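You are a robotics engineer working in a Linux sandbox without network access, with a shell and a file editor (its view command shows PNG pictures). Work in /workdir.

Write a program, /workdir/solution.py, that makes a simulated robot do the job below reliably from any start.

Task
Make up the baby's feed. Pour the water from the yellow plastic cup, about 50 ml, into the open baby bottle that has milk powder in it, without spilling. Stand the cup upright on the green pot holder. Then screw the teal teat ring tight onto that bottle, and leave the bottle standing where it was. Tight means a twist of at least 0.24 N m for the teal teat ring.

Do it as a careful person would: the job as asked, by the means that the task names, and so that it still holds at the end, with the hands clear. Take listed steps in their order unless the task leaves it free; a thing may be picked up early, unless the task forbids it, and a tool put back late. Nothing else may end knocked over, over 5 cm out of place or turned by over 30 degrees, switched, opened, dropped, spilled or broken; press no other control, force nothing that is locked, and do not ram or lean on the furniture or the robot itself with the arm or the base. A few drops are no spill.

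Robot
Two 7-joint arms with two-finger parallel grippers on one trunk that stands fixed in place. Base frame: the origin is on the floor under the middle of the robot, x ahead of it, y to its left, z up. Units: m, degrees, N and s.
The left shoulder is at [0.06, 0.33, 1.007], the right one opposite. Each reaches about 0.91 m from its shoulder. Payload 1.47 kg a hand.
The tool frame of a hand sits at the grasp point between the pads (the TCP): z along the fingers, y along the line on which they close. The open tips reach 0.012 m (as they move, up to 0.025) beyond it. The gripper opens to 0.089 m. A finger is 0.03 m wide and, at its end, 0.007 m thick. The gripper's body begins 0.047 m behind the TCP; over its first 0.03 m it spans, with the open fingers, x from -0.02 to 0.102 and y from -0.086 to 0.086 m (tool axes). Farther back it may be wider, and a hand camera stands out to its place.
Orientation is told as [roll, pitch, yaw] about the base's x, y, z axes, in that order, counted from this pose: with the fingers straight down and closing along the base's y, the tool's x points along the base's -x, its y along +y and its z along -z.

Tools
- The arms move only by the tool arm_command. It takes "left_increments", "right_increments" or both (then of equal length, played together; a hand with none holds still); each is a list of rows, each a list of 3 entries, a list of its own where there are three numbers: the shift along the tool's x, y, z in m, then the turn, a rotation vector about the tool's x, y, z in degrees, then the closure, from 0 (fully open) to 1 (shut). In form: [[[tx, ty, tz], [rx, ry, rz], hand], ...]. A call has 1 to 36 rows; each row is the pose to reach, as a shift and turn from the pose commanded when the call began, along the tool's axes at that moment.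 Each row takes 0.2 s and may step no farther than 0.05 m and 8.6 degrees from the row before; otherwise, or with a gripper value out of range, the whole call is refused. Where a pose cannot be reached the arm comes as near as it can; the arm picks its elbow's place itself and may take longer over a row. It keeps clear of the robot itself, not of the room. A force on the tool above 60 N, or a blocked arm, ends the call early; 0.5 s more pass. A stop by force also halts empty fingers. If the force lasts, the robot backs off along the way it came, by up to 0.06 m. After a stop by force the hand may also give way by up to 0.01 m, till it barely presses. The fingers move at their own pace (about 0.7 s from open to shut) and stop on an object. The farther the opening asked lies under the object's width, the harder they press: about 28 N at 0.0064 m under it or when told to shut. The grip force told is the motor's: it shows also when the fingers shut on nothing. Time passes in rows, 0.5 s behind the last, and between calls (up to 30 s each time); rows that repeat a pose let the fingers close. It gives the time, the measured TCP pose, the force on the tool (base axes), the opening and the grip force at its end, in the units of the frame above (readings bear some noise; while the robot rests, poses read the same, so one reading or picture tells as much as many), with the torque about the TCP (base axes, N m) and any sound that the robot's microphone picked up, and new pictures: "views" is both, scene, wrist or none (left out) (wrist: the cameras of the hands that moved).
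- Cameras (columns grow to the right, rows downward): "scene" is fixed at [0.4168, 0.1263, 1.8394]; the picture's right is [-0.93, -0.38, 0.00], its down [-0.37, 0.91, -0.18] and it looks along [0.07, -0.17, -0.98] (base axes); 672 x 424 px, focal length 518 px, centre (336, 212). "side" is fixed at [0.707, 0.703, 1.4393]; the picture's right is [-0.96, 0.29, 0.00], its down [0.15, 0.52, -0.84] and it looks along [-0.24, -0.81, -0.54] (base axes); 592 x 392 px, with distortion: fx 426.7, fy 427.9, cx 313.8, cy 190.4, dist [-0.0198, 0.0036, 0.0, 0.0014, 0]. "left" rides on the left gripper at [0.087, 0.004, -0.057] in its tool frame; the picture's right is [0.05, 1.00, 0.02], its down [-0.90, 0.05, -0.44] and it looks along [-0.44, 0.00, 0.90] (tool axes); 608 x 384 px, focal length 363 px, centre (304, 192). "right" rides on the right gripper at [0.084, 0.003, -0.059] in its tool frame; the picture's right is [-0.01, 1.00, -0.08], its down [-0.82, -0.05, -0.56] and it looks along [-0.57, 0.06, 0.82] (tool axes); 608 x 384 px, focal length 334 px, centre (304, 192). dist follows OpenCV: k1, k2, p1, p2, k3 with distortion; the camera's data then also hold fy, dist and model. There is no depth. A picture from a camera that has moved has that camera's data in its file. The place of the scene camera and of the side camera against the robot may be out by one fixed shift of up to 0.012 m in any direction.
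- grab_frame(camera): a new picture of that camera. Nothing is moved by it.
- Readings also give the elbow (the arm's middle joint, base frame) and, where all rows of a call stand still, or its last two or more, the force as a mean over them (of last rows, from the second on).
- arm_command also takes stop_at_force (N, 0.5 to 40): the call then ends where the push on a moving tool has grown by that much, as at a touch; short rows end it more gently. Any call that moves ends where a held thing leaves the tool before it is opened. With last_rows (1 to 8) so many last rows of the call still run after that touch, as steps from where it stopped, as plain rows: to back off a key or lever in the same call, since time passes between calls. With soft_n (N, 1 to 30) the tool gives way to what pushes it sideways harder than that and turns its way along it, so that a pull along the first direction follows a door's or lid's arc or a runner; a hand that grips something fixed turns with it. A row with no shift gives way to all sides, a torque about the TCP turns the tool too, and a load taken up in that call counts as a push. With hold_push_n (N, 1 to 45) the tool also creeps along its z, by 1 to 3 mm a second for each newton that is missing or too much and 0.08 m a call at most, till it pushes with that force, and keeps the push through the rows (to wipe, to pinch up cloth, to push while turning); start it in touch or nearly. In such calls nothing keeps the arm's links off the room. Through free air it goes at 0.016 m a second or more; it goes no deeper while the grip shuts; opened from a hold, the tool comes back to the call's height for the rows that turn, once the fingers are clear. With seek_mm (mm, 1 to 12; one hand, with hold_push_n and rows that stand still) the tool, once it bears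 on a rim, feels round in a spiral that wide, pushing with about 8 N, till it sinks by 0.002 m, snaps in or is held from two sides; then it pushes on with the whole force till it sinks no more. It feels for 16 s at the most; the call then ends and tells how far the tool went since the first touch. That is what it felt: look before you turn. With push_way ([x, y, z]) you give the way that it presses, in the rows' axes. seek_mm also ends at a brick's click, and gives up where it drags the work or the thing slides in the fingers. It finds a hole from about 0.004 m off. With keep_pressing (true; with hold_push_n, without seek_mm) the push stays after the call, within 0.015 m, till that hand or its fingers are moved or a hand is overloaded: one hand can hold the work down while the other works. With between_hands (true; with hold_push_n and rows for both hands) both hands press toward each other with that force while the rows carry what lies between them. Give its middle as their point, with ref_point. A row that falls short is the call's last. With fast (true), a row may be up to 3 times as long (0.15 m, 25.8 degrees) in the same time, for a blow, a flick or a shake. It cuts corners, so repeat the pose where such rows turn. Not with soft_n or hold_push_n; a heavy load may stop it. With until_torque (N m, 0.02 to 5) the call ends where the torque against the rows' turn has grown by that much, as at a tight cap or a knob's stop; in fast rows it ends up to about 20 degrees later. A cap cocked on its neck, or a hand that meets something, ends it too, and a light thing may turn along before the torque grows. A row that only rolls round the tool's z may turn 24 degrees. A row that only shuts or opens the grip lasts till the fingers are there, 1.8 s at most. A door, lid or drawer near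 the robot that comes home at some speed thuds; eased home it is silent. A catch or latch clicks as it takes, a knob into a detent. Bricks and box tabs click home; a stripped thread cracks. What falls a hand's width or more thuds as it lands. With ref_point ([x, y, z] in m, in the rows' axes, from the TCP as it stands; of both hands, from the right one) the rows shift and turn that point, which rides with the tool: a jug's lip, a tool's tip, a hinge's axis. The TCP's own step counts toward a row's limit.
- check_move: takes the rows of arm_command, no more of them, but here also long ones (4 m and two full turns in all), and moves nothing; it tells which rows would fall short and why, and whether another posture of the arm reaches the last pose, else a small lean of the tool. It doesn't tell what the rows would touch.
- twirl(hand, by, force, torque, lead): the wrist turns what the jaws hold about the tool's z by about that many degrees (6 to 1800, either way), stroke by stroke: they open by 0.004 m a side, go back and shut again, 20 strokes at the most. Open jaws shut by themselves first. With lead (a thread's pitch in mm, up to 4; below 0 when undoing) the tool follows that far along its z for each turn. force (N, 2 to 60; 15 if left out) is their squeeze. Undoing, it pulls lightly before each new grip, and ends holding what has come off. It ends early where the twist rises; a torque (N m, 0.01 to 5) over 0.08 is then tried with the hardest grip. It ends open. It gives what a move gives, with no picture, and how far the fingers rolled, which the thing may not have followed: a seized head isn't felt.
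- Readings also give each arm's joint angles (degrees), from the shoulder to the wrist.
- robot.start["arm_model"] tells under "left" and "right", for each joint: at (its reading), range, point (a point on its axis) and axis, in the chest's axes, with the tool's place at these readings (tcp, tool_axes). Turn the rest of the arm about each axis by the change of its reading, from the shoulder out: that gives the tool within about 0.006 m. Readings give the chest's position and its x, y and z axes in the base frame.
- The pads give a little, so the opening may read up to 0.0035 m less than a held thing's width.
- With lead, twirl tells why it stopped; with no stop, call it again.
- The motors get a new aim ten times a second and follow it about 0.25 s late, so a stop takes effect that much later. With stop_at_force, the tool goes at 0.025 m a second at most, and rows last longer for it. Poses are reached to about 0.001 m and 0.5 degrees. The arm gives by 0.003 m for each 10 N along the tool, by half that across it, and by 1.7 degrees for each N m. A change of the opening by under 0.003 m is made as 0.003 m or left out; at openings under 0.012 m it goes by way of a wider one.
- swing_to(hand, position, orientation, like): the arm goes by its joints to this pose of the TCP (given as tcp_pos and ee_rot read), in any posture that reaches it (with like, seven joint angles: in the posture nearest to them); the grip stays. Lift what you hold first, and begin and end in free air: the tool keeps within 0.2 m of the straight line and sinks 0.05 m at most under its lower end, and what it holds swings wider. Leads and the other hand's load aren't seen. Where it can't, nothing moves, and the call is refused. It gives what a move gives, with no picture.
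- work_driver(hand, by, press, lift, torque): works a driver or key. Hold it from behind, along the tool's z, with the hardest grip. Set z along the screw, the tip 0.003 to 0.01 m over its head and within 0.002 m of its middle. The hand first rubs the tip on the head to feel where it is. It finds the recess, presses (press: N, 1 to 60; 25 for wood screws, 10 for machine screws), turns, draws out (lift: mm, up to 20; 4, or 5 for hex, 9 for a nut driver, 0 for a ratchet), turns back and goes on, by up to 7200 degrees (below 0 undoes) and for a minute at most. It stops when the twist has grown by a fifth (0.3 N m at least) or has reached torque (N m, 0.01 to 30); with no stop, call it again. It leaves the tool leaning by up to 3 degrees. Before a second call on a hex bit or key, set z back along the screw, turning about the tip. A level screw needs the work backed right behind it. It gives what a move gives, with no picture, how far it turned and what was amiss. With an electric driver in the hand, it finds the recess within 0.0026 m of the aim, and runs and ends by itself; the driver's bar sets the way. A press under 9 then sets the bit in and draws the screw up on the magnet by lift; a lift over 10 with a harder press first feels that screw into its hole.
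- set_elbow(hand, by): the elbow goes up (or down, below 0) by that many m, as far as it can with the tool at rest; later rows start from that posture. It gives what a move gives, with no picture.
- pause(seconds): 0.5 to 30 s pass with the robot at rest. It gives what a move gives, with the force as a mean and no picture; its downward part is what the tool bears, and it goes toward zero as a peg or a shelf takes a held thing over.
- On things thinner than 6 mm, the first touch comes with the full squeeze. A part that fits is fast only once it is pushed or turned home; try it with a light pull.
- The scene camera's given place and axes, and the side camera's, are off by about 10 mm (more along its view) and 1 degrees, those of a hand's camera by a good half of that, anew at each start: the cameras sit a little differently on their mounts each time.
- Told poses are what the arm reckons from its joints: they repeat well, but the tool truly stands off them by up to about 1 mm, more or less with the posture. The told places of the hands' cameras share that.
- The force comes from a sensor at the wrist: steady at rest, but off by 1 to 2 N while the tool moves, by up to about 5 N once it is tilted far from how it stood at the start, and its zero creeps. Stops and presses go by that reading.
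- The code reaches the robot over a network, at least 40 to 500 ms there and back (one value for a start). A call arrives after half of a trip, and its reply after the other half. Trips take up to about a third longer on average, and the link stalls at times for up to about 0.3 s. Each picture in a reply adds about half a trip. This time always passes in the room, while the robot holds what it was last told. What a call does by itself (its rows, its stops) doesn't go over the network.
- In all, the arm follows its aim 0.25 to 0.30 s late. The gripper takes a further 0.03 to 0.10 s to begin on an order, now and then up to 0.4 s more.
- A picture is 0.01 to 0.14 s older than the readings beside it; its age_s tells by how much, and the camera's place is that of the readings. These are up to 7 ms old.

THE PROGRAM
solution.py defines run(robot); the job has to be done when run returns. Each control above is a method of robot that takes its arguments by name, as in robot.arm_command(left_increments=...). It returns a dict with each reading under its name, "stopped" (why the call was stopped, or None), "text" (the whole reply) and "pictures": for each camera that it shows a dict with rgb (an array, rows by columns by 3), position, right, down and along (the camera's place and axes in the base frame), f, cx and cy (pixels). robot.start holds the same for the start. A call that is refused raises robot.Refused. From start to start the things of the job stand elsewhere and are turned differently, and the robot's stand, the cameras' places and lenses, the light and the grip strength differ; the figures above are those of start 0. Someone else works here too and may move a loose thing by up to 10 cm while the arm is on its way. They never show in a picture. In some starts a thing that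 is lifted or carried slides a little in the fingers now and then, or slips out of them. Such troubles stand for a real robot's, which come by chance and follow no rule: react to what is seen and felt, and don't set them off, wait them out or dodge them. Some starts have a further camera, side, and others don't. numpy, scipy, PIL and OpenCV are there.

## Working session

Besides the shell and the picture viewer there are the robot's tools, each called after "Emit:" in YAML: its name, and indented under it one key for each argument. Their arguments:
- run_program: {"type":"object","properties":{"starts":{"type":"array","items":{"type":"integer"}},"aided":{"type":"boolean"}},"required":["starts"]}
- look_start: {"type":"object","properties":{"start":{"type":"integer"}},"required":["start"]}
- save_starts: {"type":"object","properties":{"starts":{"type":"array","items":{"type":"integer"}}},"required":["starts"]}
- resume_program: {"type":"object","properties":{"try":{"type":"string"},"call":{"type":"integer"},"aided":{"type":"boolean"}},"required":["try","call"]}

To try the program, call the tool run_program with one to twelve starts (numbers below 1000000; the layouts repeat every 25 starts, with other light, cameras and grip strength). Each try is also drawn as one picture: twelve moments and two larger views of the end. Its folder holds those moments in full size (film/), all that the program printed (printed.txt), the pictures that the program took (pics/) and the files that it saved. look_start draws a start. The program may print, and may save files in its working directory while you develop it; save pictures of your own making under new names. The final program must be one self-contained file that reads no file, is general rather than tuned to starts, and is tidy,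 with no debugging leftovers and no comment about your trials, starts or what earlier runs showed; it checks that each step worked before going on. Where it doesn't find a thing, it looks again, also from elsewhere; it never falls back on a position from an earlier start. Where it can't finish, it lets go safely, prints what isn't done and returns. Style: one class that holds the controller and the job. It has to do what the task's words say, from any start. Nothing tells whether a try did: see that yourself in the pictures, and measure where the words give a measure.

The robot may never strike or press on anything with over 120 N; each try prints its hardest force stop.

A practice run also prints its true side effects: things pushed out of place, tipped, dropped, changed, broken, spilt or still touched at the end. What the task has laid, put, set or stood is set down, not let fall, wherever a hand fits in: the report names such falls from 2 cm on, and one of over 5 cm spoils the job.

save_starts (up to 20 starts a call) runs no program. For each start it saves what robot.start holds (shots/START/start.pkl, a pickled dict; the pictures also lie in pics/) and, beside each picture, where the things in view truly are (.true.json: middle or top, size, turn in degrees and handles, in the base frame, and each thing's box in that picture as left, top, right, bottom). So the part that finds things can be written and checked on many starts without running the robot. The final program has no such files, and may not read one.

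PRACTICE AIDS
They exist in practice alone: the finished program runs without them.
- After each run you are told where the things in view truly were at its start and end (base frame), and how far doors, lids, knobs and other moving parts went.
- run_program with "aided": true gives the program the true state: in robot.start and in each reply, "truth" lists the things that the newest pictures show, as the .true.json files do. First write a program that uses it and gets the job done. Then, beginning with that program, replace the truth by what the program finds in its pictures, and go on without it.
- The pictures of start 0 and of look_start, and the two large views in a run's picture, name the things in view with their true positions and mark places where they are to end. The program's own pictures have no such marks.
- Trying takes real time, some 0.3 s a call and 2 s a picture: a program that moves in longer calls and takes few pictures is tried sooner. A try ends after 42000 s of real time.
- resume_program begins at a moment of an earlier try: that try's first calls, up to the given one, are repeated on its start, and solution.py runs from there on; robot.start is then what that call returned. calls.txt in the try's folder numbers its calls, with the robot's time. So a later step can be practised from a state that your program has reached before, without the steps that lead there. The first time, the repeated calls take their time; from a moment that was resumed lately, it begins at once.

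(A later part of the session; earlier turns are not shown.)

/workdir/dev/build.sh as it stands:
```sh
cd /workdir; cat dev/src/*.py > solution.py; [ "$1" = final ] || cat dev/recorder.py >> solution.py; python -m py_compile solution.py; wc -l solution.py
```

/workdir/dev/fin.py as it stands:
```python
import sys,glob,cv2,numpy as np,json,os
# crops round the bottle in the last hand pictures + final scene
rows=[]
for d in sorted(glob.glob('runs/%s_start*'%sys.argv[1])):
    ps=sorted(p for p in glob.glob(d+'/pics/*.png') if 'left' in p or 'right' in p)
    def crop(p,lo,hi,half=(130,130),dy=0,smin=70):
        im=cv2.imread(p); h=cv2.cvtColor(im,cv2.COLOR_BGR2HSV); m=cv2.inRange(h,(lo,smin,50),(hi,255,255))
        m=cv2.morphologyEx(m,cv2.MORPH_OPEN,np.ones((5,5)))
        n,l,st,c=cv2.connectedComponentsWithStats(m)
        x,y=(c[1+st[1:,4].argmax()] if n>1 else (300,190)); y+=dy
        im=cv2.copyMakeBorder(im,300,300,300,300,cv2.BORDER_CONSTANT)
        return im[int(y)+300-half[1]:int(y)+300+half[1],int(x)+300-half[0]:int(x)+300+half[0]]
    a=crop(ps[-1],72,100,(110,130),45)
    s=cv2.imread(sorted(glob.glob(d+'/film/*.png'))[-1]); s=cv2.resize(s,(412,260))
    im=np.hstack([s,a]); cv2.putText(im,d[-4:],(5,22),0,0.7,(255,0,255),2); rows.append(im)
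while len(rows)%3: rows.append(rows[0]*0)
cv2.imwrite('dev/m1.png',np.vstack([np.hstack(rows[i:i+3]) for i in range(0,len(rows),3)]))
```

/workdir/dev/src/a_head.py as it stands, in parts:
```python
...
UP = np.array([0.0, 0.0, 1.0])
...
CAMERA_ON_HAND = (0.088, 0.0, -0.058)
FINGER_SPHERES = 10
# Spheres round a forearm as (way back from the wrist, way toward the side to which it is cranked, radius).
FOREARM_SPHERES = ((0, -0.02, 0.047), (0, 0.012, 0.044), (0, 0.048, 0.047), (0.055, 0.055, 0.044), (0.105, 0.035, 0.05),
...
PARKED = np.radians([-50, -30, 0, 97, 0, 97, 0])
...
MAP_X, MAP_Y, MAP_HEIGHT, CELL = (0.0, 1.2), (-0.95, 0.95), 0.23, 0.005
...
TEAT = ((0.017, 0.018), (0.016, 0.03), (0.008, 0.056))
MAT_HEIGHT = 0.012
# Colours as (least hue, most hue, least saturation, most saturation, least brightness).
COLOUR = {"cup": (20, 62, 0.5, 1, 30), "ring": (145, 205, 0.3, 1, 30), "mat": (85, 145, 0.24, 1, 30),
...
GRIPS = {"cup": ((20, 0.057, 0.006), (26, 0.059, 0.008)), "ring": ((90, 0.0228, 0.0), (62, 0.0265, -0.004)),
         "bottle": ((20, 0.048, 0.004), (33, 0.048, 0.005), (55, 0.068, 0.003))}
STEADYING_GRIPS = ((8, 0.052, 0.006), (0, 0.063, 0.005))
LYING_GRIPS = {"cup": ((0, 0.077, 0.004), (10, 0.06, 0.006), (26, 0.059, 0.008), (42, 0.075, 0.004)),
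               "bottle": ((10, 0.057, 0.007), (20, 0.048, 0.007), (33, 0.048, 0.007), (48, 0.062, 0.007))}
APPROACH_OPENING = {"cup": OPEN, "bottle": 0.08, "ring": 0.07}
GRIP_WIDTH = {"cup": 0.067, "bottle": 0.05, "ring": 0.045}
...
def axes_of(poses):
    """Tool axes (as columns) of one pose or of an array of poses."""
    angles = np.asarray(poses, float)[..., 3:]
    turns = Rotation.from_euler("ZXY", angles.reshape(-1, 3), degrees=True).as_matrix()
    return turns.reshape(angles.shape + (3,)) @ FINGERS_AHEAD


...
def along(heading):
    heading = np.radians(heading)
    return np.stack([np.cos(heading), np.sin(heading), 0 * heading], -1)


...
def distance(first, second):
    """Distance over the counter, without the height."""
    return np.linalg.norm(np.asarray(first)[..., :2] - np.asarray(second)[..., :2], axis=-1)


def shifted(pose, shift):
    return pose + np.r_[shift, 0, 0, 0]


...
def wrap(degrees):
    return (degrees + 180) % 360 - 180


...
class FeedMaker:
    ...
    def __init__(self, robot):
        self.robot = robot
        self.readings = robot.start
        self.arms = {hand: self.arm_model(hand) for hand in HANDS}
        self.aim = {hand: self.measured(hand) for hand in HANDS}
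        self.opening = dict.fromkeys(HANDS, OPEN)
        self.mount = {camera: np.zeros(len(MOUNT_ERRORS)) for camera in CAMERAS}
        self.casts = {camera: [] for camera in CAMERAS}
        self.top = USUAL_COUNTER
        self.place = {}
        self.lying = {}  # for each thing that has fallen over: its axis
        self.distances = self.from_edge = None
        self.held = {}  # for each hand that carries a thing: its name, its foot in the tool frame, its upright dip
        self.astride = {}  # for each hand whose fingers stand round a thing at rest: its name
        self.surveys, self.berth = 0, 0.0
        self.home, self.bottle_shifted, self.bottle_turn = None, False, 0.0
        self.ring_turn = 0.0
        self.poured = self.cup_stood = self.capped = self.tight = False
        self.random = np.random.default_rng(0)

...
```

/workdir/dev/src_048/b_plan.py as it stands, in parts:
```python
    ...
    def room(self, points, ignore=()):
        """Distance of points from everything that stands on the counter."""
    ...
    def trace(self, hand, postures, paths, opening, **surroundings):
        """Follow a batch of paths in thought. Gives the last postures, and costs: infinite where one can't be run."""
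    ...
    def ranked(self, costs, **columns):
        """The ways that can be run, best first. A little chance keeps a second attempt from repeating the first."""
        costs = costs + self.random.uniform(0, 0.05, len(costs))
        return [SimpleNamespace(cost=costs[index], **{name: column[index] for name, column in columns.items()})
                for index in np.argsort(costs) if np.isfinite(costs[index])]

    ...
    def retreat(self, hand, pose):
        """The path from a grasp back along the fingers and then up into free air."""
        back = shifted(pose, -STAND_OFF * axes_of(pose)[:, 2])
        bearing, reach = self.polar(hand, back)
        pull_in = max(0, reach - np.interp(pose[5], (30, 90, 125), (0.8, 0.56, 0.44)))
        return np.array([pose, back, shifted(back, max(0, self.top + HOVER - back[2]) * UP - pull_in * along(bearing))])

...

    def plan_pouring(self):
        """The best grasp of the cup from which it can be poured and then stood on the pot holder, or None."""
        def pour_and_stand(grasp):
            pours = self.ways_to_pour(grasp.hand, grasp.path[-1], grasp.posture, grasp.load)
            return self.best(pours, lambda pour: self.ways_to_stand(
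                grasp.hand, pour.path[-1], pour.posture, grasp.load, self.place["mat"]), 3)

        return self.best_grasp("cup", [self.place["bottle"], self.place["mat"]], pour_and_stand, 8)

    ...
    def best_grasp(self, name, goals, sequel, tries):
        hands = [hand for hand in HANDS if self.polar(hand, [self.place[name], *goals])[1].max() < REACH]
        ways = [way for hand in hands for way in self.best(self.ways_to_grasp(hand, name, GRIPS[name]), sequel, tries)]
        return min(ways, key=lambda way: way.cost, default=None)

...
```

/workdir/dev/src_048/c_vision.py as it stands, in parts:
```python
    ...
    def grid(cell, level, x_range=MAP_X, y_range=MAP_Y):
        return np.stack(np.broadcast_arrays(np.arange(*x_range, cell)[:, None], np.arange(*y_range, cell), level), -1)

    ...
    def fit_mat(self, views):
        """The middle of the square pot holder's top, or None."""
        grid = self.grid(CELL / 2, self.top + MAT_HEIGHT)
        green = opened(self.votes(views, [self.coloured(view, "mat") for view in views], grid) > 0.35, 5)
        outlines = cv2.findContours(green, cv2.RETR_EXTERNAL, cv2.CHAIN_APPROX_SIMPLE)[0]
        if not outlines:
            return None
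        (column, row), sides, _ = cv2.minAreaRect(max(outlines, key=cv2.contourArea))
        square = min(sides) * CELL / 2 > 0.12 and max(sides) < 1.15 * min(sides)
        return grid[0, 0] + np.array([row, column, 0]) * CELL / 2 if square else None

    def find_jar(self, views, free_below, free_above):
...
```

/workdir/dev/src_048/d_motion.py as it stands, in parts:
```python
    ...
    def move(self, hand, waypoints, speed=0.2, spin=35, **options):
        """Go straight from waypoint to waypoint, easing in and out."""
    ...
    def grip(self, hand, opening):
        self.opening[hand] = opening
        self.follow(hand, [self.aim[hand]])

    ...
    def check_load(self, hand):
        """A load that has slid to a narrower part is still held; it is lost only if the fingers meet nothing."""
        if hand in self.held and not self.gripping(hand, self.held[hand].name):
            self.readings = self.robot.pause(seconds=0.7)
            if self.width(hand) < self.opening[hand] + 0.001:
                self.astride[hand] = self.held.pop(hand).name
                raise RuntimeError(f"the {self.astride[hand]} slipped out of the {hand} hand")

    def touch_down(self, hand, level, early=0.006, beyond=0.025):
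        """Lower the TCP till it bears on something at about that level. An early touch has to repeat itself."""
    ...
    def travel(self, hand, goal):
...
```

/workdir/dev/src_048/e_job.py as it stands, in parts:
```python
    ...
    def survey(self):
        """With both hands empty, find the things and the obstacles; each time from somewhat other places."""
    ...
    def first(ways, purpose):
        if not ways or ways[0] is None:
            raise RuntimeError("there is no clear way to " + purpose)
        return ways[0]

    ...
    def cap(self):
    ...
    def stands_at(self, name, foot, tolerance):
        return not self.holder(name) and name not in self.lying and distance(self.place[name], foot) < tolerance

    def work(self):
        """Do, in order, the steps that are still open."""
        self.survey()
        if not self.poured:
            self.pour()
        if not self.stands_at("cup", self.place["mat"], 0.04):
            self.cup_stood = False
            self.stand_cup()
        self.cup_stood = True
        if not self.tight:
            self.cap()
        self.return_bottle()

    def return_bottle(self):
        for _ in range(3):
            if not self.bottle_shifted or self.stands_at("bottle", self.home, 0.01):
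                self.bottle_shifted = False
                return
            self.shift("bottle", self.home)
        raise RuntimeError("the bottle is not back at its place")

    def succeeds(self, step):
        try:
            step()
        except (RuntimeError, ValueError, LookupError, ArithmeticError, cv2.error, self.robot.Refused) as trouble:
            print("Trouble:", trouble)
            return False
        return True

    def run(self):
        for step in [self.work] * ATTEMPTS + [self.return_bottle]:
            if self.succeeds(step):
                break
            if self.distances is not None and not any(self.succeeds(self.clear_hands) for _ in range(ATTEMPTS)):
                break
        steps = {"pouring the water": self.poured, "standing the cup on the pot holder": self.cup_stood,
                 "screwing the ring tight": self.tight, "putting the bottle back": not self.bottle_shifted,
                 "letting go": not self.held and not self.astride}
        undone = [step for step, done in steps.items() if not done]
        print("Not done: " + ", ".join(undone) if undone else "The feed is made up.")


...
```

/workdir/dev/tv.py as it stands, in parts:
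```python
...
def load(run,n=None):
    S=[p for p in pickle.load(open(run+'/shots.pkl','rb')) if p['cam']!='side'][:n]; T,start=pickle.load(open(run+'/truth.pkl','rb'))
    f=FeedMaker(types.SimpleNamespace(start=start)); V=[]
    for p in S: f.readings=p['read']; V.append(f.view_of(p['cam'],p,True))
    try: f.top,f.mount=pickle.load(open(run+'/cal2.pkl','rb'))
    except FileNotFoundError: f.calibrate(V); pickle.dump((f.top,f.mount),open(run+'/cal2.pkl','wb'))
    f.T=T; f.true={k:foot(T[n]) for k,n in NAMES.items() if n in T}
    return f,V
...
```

```bash
cd /workdir; cp /tmp/sol_048.py solution.py; cat dev/ed.py; python - <<'E'
def sub(f,a,b):
    p='dev/src/'+f; s=open(p).read(); assert s.count(a)==1,(f,a,s.count(a)); open(p,'w').write(s.replace(a,b))
sub('a_head.py','''         "bottle": ((20, 0.048, 0.004), (33, 0.048, 0.005), (55, 0.068, 0.003))}
STEADY''','''         "bottle": ((20, 0.048, 0.004), (33, 0.048, 0.005), (55, 0.068, 0.003)),
         "mat": ((50, 0.035, 0.06), (36, 0.035, 0.06), (68, 0.035, 0.062))}
STEADY''')
sub('a_head.py','"bottle": 0.08, "ring": 0.07}','"bottle": 0.08, "ring": 0.07, "mat": 0.06}')
sub('a_head.py','''        self.ring_turn = 0.0
''','''        self.mat_home = None  # the pot holder's place and turn before a thing was dropped
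        self.ring_turn = self.mat_turn = 0.0
''')
sub('c_vision.py','''"""The middle of the square pot holder's top, or None."""''','''"""The middle of the square pot holder's top, or None. Notes how it is turned."""''')
sub('c_vision.py','''        (column, row), sides, _ = cv2.minAreaRect(max(outlines, key=cv2.contourArea))
        square = min(sides) * CELL / 2 > 0.12 and max(sides) < 1.15 * min(sides)
        return grid[0, 0] + np.array([row, column, 0]) * CELL / 2 if square else None
''','''        (column, row), sides, angle = cv2.minAreaRect(max(outlines, key=cv2.contourArea))
        if min(sides) * CELL / 2 <= 0.12 or max(sides) >= 1.15 * min(sides):
            return None
        self.mat_turn = -angle
        return grid[0, 0] + np.array([row, column, 0]) * CELL / 2
''')
sub('d_motion.py','''                self.astride[hand] = self.held.pop(hand).name
                raise''','''                self.astride[hand] = self.held.pop(hand).name
                self.mat_home = self.mat_home or (self.place["mat"], self.mat_turn)
                raise''')
sub('b_plan.py','''    def plan_pouring(self):''','''    def ways_to_drag_mat(self, press):
        """The way from fingertips over the pot holder to where they would be at its former place, and off it."""
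        end = np.r_[self.mat_home[0], press.path[-1, 3:] + [self.mat_turn_back(), 0, 0]]
        path = np.vstack([press.path[-1], self.retreat(press.hand, shifted(end, -axes_of(end) @ press.load.foot))])
        _, costs = self.trace(press.hand, press.posture, [path], APPROACH_OPENING["mat"], ignore=["cup"])
        return self.ranked(costs, path=[path])

    def plan_pouring(self):''')
sub('e_job.py','''        self.survey()
        if not self.poured:''','''        self.survey()
        if not self.mat_knocked():
            self.mat_home = None
        if not self.poured:''')
sub('e_job.py','''            self.cap()
        self.return_bottle()
''','''            self.cap()
        self.return_bottle()
        self.return_mat()
''')
sub('e_job.py','''    def succeeds(self, step):''','''    def mat_turn_back(self):
        """The least turn that lays the square pot holder as it was."""
        return wrap(4 * (self.mat_home[1] - self.mat_turn)) / 4

    def mat_knocked(self):
        if self.mat_home is None or "mat" not in self.place:
            return False
        return distance(self.mat_home[0], self.place["mat"]) > 0.03 or abs(self.mat_turn_back()) > 18

    def return_mat(self):
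        """If a dropped thing has knocked the pot holder aside, drag it back under the fingertips, cup and all."""
        if not self.mat_knocked():
            return
        press = self.first([self.best_grasp("mat", [], self.ways_to_drag_mat, 20)], "put the pot holder back")
        hand, (start, *leaving) = press.hand, self.ways_to_drag_mat(press)[0].path
        self.travel(hand, press.entry)
        self.grip(hand, APPROACH_OPENING["mat"])
        self.move(hand, press.path, 0.1)
        self.touch_down(hand, self.place["mat"][2] + TIP_DEPTH)
        self.move(hand, [self.aim[hand] + leaving[0] - start], 0.02, 8)
        self.move(hand, leaving, 0.08)
        self.travel(hand, PARKED)
        self.survey()
        if self.mat_knocked() or not self.stands_at("cup", self.place["mat"], ON_MAT):
            raise RuntimeError("the pot holder is not back at its place with the cup on it")

    def succeeds(self, step):''')
sub('e_job.py','self.stands_at("cup", self.place["mat"], 0.04)','self.stands_at("cup", self.place["mat"], ON_MAT)')
sub('a_head.py','MAT_HEIGHT = 0.012\n','MAT_HEIGHT, ON_MAT = 0.012, 0.04  # the pot holder\'s thickness, and how far from its middle the cup may stand\n')
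sub('a_head.py','FINGER_SPHERES = 10\n','TIP_DEPTH = 0.021  # how far under the TCP the tips of slanting fingers reach\nFINGER_SPHERES = 10\n')
sub('e_job.py','''                 "letting go": not self.held and not self.astride}''','''                 "putting the pot holder back": not self.mat_knocked(), "letting go": not (self.held or self.astride)}''')
E
cat > dev/exp_mat.py <<'E'

def experiment(f,spy):
    rng=np.random.default_rng(int(spy.start['left_tcp_pos'][0]*1e4))
    def pour(): f.poured=True
    f.pour=pour; f.cap=lambda:None; rm=f.return_mat; done=[]
    def tell(tag):
        r=spy.grab_frame(camera='scene'); print(tag,np.round(f.place['mat'][:2]*1e3),'%.0f'%f.mat_turn,[(t['centre'],t['yaw'],t['tilt']) for t in r['truth'] if t['name'] in('plastic cup','pot holder')])
    def back():
        if not done:
            done.append(1); home=(f.place['mat'],f.mat_turn); tell('before')
            G=[home[0]+.065*along(a) for a in np.arange(0,360,30.)]
            def ok(g):
                ring=g+.1*along(np.arange(0,360,30.))+.012*UP
                return min(f.room(ring,['cup']).min(),.008)*300+min(f.from_edge[int(g[0]/CELL),int((g[1]+.95)/CELL)],.11)*100+rng.uniform(0,.5)
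            f.mat_home=(max(G,key=ok),f.mat_turn+rng.choice([-25,25])); print('to',np.round(f.mat_home[0][:2]*1e3),'%.0f'%f.mat_home[1])
            try: rm()
            finally: f.mat_home=home; tell('away')
        try: rm()
        finally: tell('back')
    f.return_mat=back
E
sh dev/build.sh; cat dev/exp_mat.py >> solution.py; cat dev/src/*.py | awk 'length>120'
```

```text
import re,glob
def sub(old,new,count=1):
    hits=[f for f in glob.glob('/workdir/dev/src/*.py') if old in open(f).read()]
    assert len(hits)==1,(len(hits),old); t=open(hits[0]).read(); assert count==0 or t.count(old)==count,(t.count(old),old)
    open(hits[0],'w').write(t.replace(old,new))
def method(name,new):
    "replace method name by the text new"
    for f in glob.glob('/workdir/dev/src/*.py'):
        t=open(f).read(); m=re.search(r'^(    @staticmethod\n)?    def %s\(.*?(?=^    (?:def |@|# --)|^\S|\Z)'%name,t,re.S|re.M)
        if m: open(f,'w').write(t[:m.start()]+(new.strip('\n')+'\n\n' if new else '')+t[m.end():]); return
    raise KeyError(name)
1720 solution.py
```

Emit:
run_program:
  starts: [7006,7004,6018,6010,6013,6024]
  aided: true

```text
start 7006: the program ran to its end; ended at 1077 s after 561 calls; force stops 0; side effects: none; picture: runs/054_start7006/film.png
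truly, at the start (base frame, m): plastic cup middle [0.458, 0.343, 0.903], turned -131.0 degrees; baby bottle middle [0.716, 0.515, 0.899], turned 93.0 degrees; pot holder middle [0.276, 0.535, 0.858], turned 18.0 degrees
truly, at the end (base frame, m): plastic cup middle [0.288, 0.568, 0.913], turned -104.0 degrees; baby bottle middle [0.716, 0.515, 0.899], turned 93.0 degrees; pot holder middle [0.29, 0.564, 0.858], turned 8.0 degrees
truly, parts that move: ceiling light switch turns from -7 (shut) to 7 (open) degrees: 7 at the start, 7 to 7 on the way, 7 at the end; sink light switch turns from -7 (shut) to 7 (open) degrees: -7 at the start, -7 to -7 on the way, -7 at the end; left socket switch turns from -7 (shut) to 7 (open) degrees: -7 at the start, -7 to -7 on the way, -7 at the end; right socket switch turns from -7 (shut) to 7 (open) degrees: -7 at the start, -7 to -7 on the way, -7 at the end; kettle lid turns from 0 (shut) to 80 (open) degrees: -0 at the start, -0 to -0 on the way, -0 at the end; kettle switch turns from 0 (shut) to 12 (open) degrees: 0 at the start, 0 to 0 on the way, 0 at the end; kitchen scale tare button slides from 0 (shut) to 2 (open) mm: -0 at the start, -0 to -0 on the way, -0 at the end
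before [275. 537.] -73 [([0.275, 0.538, 0.913], -94.0, 1), ([0.276, 0.536, 0.858], 18.0, 0)]
to [307. 593.] -98
away [296. 571.] -77 [([0.292, 0.575, 0.913], -100.0, 1), ([0.294, 0.571, 0.858], 12.0, 0)]
Trouble: the pot holder is not back at its place with the cup on it
back [297. 570.] -79 [([0.291, 0.574, 0.913], -100.0, 1), ([0.293, 0.57, 0.858], 11.0, 0)]
Trouble: the pot holder is not back at its place with the cup on it
back [295. 570.] -80 [([0.29, 0.573, 0.913], -101.0, 1), ([0.292, 0.569, 0.858], 11.0, 0)]
Trouble: the pot holder is not back at its place with the cup on it
back [295. 567.] -80 [([0.29, 0.572, 0.913], -102.0, 1), ([0.292, 0.568, 0.858], 10.0, 0)]
Trouble: the pot holder is not back at its place with the cup on it
back [293. 565.] -82 [([0.288, 0.569, 0.913], -104.0, 1), ([0.291, 0.565, 0.858], 8.0, 0)]
Trouble: the pot holder is not back at its place with the cup on it
back [292. 564.] -83 [([0.288, 0.568, 0.913], -104.0, 1), ([0.29, 0.564, 0.858], 8.0, 0)]
Trouble: the pot holder is not back at its place with the cup on it
Not done: screwing the ring tight, putting the pot holder back

start 7004: the program ran to its end; ended at 647 s after 331 calls; force stops 0; side effects: child cup tipped; spilled 53 ml or g; child cup was dropped, not set down; something was spilt; picture: runs/054_start7004/film.png
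truly, at the start (base frame, m): plastic cup middle [0.432, -0.246, 0.895], turned 38.0 degrees; baby bottle middle [0.786, -0.171, 0.891], turned -71.0 degrees; pot holder middle [0.821, 0.161, 0.85], turned 98.0 degrees; teal teat ring middle [0.569, -0.246, 0.872], turned -116.0 degrees; jar lid middle [0.606, -0.11, 0.852], turned -104.0 degrees
truly, at the end (base frame, m): plastic cup middle [-0.467, 1.28, 0.028], turned 137.0 degrees; baby bottle middle [0.786, -0.171, 0.891], turned -71.0 degrees; pot holder middle [0.823, 0.156, 0.85], turned 100.0 degrees
truly, parts that move: ceiling light switch turns from -7 (shut) to 7 (open) degrees: 7 at the start, 7 to 7 on the way, 7 at the end; sink light switch turns from -7 (shut) to 7 (open) degrees: -7 at the start, -7 to -7 on the way, -7 at the end; right socket switch turns from -7 (shut) to 7 (open) degrees: -7 at the start, -7 to -7 on the way, -7 at the end; left socket switch turns from -7 (shut) to 7 (open) degrees: -7 at the start, -7 to -7 on the way, -7 at the end; kettle switch turns from 0 (shut) to 12 (open) degrees: 0 at the start, 0 to 0 on the way, 0 at the end; kettle lid turns from 0 (shut) to 80 (open) degrees: -0 at the start, -0 to -0 on the way, -0 at the end; kitchen scale tare button slides from 0 (shut) to 2 (open) mm: -0 at the start, -0 to -0 on the way, -0 at the end
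before [816. 158.] -83 [([0.818, 0.158, 0.905], 68.0, 1), ([0.821, 0.161, 0.85], 98.0, 0)]
to [848. 101.] -58
away [815. 157.] -81 [([-0.467, 1.28, 0.028], 137.0, 85), ([0.823, 0.156, 0.85], 100.0, 0)]
Trouble: the pot holder is not back at its place with the cup on it
Trouble: the cup is not where it was expected
Trouble: the cup is not where it was expected
Trouble: the cup is not where it was expected
Trouble: there is no clear way to get at the cup
Trouble: there is no clear way to get at the cup
Not done: standing the cup on the pot holder, screwing the ring tight

start 6018: the program ran to its end; ended at 284 s after 157 calls; force stops 0; side effects: none; picture: runs/054_start6018/film.png
truly, at the start (base frame, m): plastic cup middle [0.487, -0.319, 0.892], turned 70.0 degrees; baby bottle middle [0.711, -0.562, 0.888], turned 79.0 degrees; pot holder middle [0.608, -0.127, 0.847], turned -109.0 degrees; kettle switch middle [0.277, -0.694, 1.03], turned to 0.0 degrees (shut 0.0, open 12.0); kettle lid middle [0.384, -0.689, 1.026], turned to -0.0 degrees (shut 0.0, open 80.0); teal teat ring middle [0.321, -0.524, 0.869], turned -141.0 degrees; jar lid middle [0.478, -0.46, 0.849], turned -174.0 degrees; electric kettle middle [0.357, -0.69, 0.938], turned -177.0 degrees
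truly, at the end (base frame, m): plastic cup middle [0.605, -0.166, 0.902], turned 93.0 degrees; baby bottle middle [0.711, -0.562, 0.888], turned 79.0 degrees; pot holder middle [0.608, -0.131, 0.847], turned -108.0 degrees; kettle switch middle [0.277, -0.694, 1.03], turned to 0.0 degrees (shut 0.0, open 12.0); kettle lid middle [0.384, -0.689, 1.026], turned to -0.0 degrees (shut 0.0, open 80.0); electric kettle middle [0.357, -0.69, 0.938], turned -177.0 degrees; teal teat ring middle [0.321, -0.524, 0.869], turned -141.0 degrees
truly, parts that move: kettle switch turns from 0 (shut) to 12 (open) degrees: 0 at the start, 0 to 0 on the way, 0 at the end; kettle lid turns from 0 (shut) to 80 (open) degrees: -0 at the start, -0 to -0 on the way, -0 at the end; right socket switch turns from -7 (shut) to 7 (open) degrees: -7 at the start, -7 to -7 on the way, -7 at the end; left socket switch turns from -7 (shut) to 7 (open) degrees: -7 at the start, -7 to -7 on the way, -7 at the end; left middle cupboard door turns from 0 (shut) to 92 (open) degrees: 0 at the start, 0 to 0 on the way, 0 at the end; sink light switch turns from -7 (shut) to 7 (open) degrees: -7 at the start, -7 to -7 on the way, -7 at the end; ceiling light switch turns from -7 (shut) to 7 (open) degrees: 7 at the start, 7 to 7 on the way, 7 at the end
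before [ 606. -124.] -18 [([0.607, -0.123, 0.902], 71.0, 1), ([0.608, -0.127, 0.847], -109.0, 0)]
to [ 606. -189.] 7
away [ 608. -128.] -18 [([0.605, -0.166, 0.902], 93.0, 1), ([0.608, -0.131, 0.847], -108.0, 0)]
Trouble: the pot holder is not back at its place with the cup on it
back [ 609. -129.] -18 [([0.605, -0.166, 0.902], 93.0, 1), ([0.608, -0.131, 0.847], -108.0, 0)]
Not done: screwing the ring tight

start 6010: the program ran to its end; ended at 465 s after 253 calls; force stops 0; side effects: none; picture: runs/054_start6010/film.png
truly, at the start (base frame, m): plastic cup middle [0.612, -0.03, 0.901], turned 100.0 degrees; baby bottle middle [0.885, -0.032, 0.897], turned 25.0 degrees; pot holder middle [0.804, 0.276, 0.857], turned -54.0 degrees
truly, at the end (base frame, m): plastic cup middle [0.815, 0.257, 0.911], turned 110.0 degrees; baby bottle middle [0.885, -0.032, 0.897], turned 25.0 degrees; pot holder middle [0.816, 0.257, 0.856], turned -60.0 degrees
truly, parts that move: sink light switch turns from -7 (shut) to 7 (open) degrees: -7 at the start, -7 to -7 on the way, -7 at the end; ceiling light switch turns from -7 (shut) to 7 (open) degrees: 7 at the start, 7 to 7 on the way, 7 at the end; left socket switch turns from -7 (shut) to 7 (open) degrees: -7 at the start, -7 to -7 on the way, -7 at the end; right socket switch turns from -7 (shut) to 7 (open) degrees: -7 at the start, -7 to -7 on the way, -7 at the end; kettle switch turns from 0 (shut) to 12 (open) degrees: 0 at the start, 0 to 0 on the way, 0 at the end; kettle lid turns from 0 (shut) to 80 (open) degrees: -0 at the start, -0 to -0 on the way, -0 at the end
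before [805. 277.] -53 [([0.806, 0.277, 0.911], 114.0, 1), ([0.805, 0.275, 0.856], -54.0, 0)]
to [861. 244.] -28
away [833. 244.] -45 [([0.837, 0.243, 0.911], 125.0, 1), ([0.836, 0.243, 0.856], -45.0, 0)]
back [827. 249.] -52 [([0.829, 0.248, 0.911], 118.0, 1), ([0.829, 0.248, 0.856], -52.0, 0)]
Trouble: the pot holder is not back at its place with the cup on it
back [813. 259.] -60 [([0.815, 0.257, 0.911], 110.0, 1), ([0.816, 0.257, 0.856], -60.0, 0)]
Not done: screwing the ring tight

start 6013: the program ran to its end; ended at 1060 s after 429 calls; force stops 0; side effects: none; picture: runs/054_start6013/film.png
truly, at the start (base frame, m): plastic cup middle [0.446, -0.17, 0.904], turned -58.0 degrees; baby bottle middle [0.491, -0.05, 0.9], turned -7.0 degrees; pot holder middle [0.428, 0.235, 0.86], turned -105.0 degrees
truly, at the end (base frame, m): plastic cup middle [0.462, 0.251, 0.914], turned -19.0 degrees; baby bottle middle [0.491, -0.05, 0.9], turned -7.0 degrees; pot holder middle [0.454, 0.253, 0.86], turned -115.0 degrees
truly, parts that move: ceiling light switch turns from -7 (shut) to 7 (open) degrees: 7 at the start, 7 to 7 on the way, 7 at the end; sink light switch turns from -7 (shut) to 7 (open) degrees: -7 at the start, -7 to -7 on the way, -7 at the end; left socket switch turns from -7 (shut) to 7 (open) degrees: -7 at the start, -7 to -7 on the way, -7 at the end; right socket switch turns from -7 (shut) to 7 (open) degrees: -7 at the start, -7 to -7 on the way, -7 at the end; kettle switch turns from 0 (shut) to 12 (open) degrees: 0 at the start, 0 to 0 on the way, 0 at the end; kettle lid turns from 0 (shut) to 80 (open) degrees: -0 at the start, -0 to -0 on the way, -0 at the end; left middle cupboard door turns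 from 0 (shut) to 92 (open) degrees: 0 at the start, 0 to 0 on the way, 0 at the end
before [432. 230.] -15 [([0.432, 0.23, 0.914], -6.0, 1), ([0.429, 0.235, 0.86], -105.0, 0)]
to [489. 262.] -40
away [462. 257.] -23 [([0.469, 0.26, 0.914], -17.0, 1), ([0.461, 0.263, 0.86], -113.0, 0)]
back [462. 255.] -24 [([0.467, 0.258, 0.914], -18.0, 1), ([0.46, 0.26, 0.86], -114.0, 0)]
Trouble: the pot holder is not back at its place with the cup on it
back [456. 248.] -23 [([0.462, 0.252, 0.914], -18.0, 1), ([0.454, 0.254, 0.86], -114.0, 0)]
Trouble: the pot holder is not back at its place with the cup on it
back [456. 249.] -25 [([0.462, 0.252, 0.914], -18.0, 1), ([0.455, 0.254, 0.86], -114.0, 0)]
Trouble: the pot holder is not back at its place with the cup on it
back [456. 247.] -25 [([0.462, 0.251, 0.914], -19.0, 1), ([0.454, 0.253, 0.86], -115.0, 0)]
Not done: screwing the ring tight

start 6024: the program ran to its end; ended at 782 s after 430 calls; force stops 0; side effects: none; picture: runs/054_start6024/film.png
truly, at the start (base frame, m): plastic cup middle [0.429, 0.319, 0.904], turned -98.0 degrees; baby bottle middle [0.716, 0.465, 0.9], turned -31.0 degrees; pot holder middle [0.354, 0.531, 0.86], turned 127.0 degrees; teal teat ring middle [0.576, 0.177, 0.881], turned -22.0 degrees
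truly, at the end (base frame, m): plastic cup middle [0.358, 0.535, 0.914], turned -67.0 degrees; baby bottle middle [0.716, 0.465, 0.9], turned -31.0 degrees; pot holder middle [0.356, 0.536, 0.86], turned 126.0 degrees
truly, parts that move: ceiling light switch turns from -7 (shut) to 7 (open) degrees: 7 at the start, 7 to 7 on the way, 7 at the end; sink light switch turns from -7 (shut) to 7 (open) degrees: -7 at the start, -7 to -7 on the way, -7 at the end; left socket switch turns from -7 (shut) to 7 (open) degrees: -7 at the start, -7 to -7 on the way, -7 at the end; right socket switch turns from -7 (shut) to 7 (open) degrees: -7 at the start, -7 to -7 on the way, -7 at the end; kettle lid turns from 0 (shut) to 80 (open) degrees: -0 at the start, -0 to -0 on the way, -0 at the end; kettle switch turns from 0 (shut) to 12 (open) degrees: 0 at the start, 0 to 0 on the way, 0 at the end
before [357. 531.] -54 [([0.357, 0.53, 0.914], -62.0, 1), ([0.353, 0.531, 0.86], 127.0, 0)]
to [357. 596.] -79
away [349. 575.] -66 [([0.349, 0.576, 0.914], -79.0, 1), ([0.349, 0.586, 0.86], 114.0, 0)]
back [349. 573.] -65 [([0.349, 0.574, 0.914], -78.0, 1), ([0.349, 0.584, 0.86], 115.0, 0)]
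Trouble: the pot holder is not back at its place with the cup on it
back [348. 570.] -64 [([0.349, 0.571, 0.914], -77.0, 1), ([0.349, 0.58, 0.86], 116.0, 0)]
Trouble: the pot holder is not back at its place with the cup on it
back [349. 570.] -63 [([0.349, 0.57, 0.914], -77.0, 1), ([0.349, 0.579, 0.86], 116.0, 0)]
Trouble: the pot holder is not back at its place with the cup on it
back [356. 533.] -54 [([0.358, 0.535, 0.914], -67.0, 1), ([0.356, 0.536, 0.86], 126.0, 0)]
Not done: screwing the ring tight
```

```bash
cd /workdir && ls && ls dev dev/src && wc -l /tmp/sol_048.py solution.py
```

```text
__pycache__
dev
pics
runs
shots
solution.py
start0
dev:
base0.py
build.sh
crops.py
e1.py
e2.py
e3.py
e4.py
e5.py
e6.py
e7.py
ed.py
exp_mat.py
exp_pour.py
exp_rec.py
exp_rec_cup.py
exp_rec_old.py
exp_wet.py
fin.py
keys.py
kin0.py
l22.pkl
lying.pkl
m1.png
m2.png
mk1.txt
mk2.txt
mock.py
mock2.py
mock3.py
mock4.py
mont.py
moved.py
neck.pkl
pics.py
queue.txt
raw.sh
rec_survey.py
recorder.py
scen.py
scenw.py
show.py
src
src_026
src_027
src_029
src_030
src_033
src_034
src_035
src_037
src_043
src_044
src_045
src_048
t1.py
t10.py
t11.py
t12.py
t12.txt
t13.py
t2.py
t3.py
t4.py
t5.py
t6.py
t7.py
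t8.py
t9.py
tab.py
tmap.py
tplan.py
tseat.py
tsplash.py
tv.py
vis0.py
vis1.py
wet.py
wet2.py

dev/src:
a_head.py
b_plan.py
c_vision.py
d_motion.py
e_job.py
  1623 /tmp/sol_048.py
  1740 solution.py
  3363 total
```

```bash
cd /workdir && cp /tmp/sol_048.py dev/sol_048.py && cp /tmp/sol_048.py solution.py && python dev/fin.py 049 && diff -r dev/src dev/src_048
```

```text
diff -r dev/src/a_head.py dev/src_048/a_head.py
31d30
< TIP_DEPTH = 0.021  # how far under the TCP the tips of slanting fingers reach
58c57
< MAT_HEIGHT, ON_MAT = 0.012, 0.04  # the pot holder's thickness, and how far from its middle the cup may stand
---
> MAT_HEIGHT = 0.012
74,75c73
<          "bottle": ((20, 0.048, 0.004), (33, 0.048, 0.005), (55, 0.068, 0.003)),
<          "mat": ((50, 0.035, 0.06), (36, 0.035, 0.06), (68, 0.035, 0.062))}
---
>          "bottle": ((20, 0.048, 0.004), (33, 0.048, 0.005), (55, 0.068, 0.003))}
79c77
< APPROACH_OPENING = {"cup": OPEN, "bottle": 0.08, "ring": 0.07, "mat": 0.06}
---
> APPROACH_OPENING = {"cup": OPEN, "bottle": 0.08, "ring": 0.07}
182,183c180
<         self.mat_home = None  # the pot holder's place and turn before a thing was dropped
<         self.ring_turn = self.mat_turn = 0.0
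---
>         self.ring_turn = 0.0
diff -r dev/src/b_plan.py dev/src_048/b_plan.py
253,259d252
<     def ways_to_drag_mat(self, press):
<         """The way from fingertips over the pot holder to where they would be at its former place, and off it."""
<         end = np.r_[self.mat_home[0], press.path[-1, 3:] + [self.mat_turn_back(), 0, 0]]
<         path = np.vstack([press.path[-1], self.retreat(press.hand, shifted(end, -axes_of(end) @ press.load.foot))])
<         _, costs = self.trace(press.hand, press.posture, [path], APPROACH_OPENING["mat"], ignore=["cup"])
<         return self.ranked(costs, path=[path])
< 
diff -r dev/src/c_vision.py dev/src_048/c_vision.py
394c394
<         """The middle of the square pot holder's top, or None. Notes how it is turned."""
---
>         """The middle of the square pot holder's top, or None."""
400,404c400,402
<         (column, row), sides, angle = cv2.minAreaRect(max(outlines, key=cv2.contourArea))
<         if min(sides) * CELL / 2 <= 0.12 or max(sides) >= 1.15 * min(sides):
<             return None
<         self.mat_turn = -angle
<         return grid[0, 0] + np.array([row, column, 0]) * CELL / 2
---
>         (column, row), sides, _ = cv2.minAreaRect(max(outlines, key=cv2.contourArea))
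>         square = min(sides) * CELL / 2 > 0.12 and max(sides) < 1.15 * min(sides)
>         return grid[0, 0] + np.array([row, column, 0]) * CELL / 2 if square else None
diff -r dev/src/d_motion.py dev/src_048/d_motion.py
66d65
<                 self.mat_home = self.mat_home or (self.place["mat"], self.mat_turn)
diff -r dev/src/e_job.py dev/src_048/e_job.py
438,439d437
<         if not self.mat_knocked():
<             self.mat_home = None
442c440
<         if not self.stands_at("cup", self.place["mat"], ON_MAT):
---
>         if not self.stands_at("cup", self.place["mat"], 0.04):
449d446
<         self.return_mat()
459,484d455
<     def mat_turn_back(self):
<         """The least turn that lays the square pot holder as it was."""
<         return wrap(4 * (self.mat_home[1] - self.mat_turn)) / 4
< 
<     def mat_knocked(self):
<         if self.mat_home is None or "mat" not in self.place:
<             return False
<         return distance(self.mat_home[0], self.place["mat"]) > 0.03 or abs(self.mat_turn_back()) > 18
< 
<     def return_mat(self):
<         """If a dropped thing has knocked the pot holder aside, drag it back under the fingertips, cup and all."""
<         if not self.mat_knocked():
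<             return
<         press = self.first([self.best_grasp("mat", [], self.ways_to_drag_mat, 20)], "put the pot holder back")
<         hand, (start, *leaving) = press.hand, self.ways_to_drag_mat(press)[0].path
<         self.travel(hand, press.entry)
<         self.grip(hand, APPROACH_OPENING["mat"])
<         self.move(hand, press.path, 0.1)
<         self.touch_down(hand, self.place["mat"][2] + TIP_DEPTH)
<         self.move(hand, [self.aim[hand] + leaving[0] - start], 0.02, 8)
<         self.move(hand, leaving, 0.08)
<         self.travel(hand, PARKED)
<         self.survey()
<         if self.mat_knocked() or not self.stands_at("cup", self.place["mat"], ON_MAT):
<             raise RuntimeError("the pot holder is not back at its place with the cup on it")
< 
501c472
<                  "putting the pot holder back": not self.mat_knocked(), "letting go": not (self.held or self.astride)}
---
>                  "letting go": not self.held and not self.astride}
```

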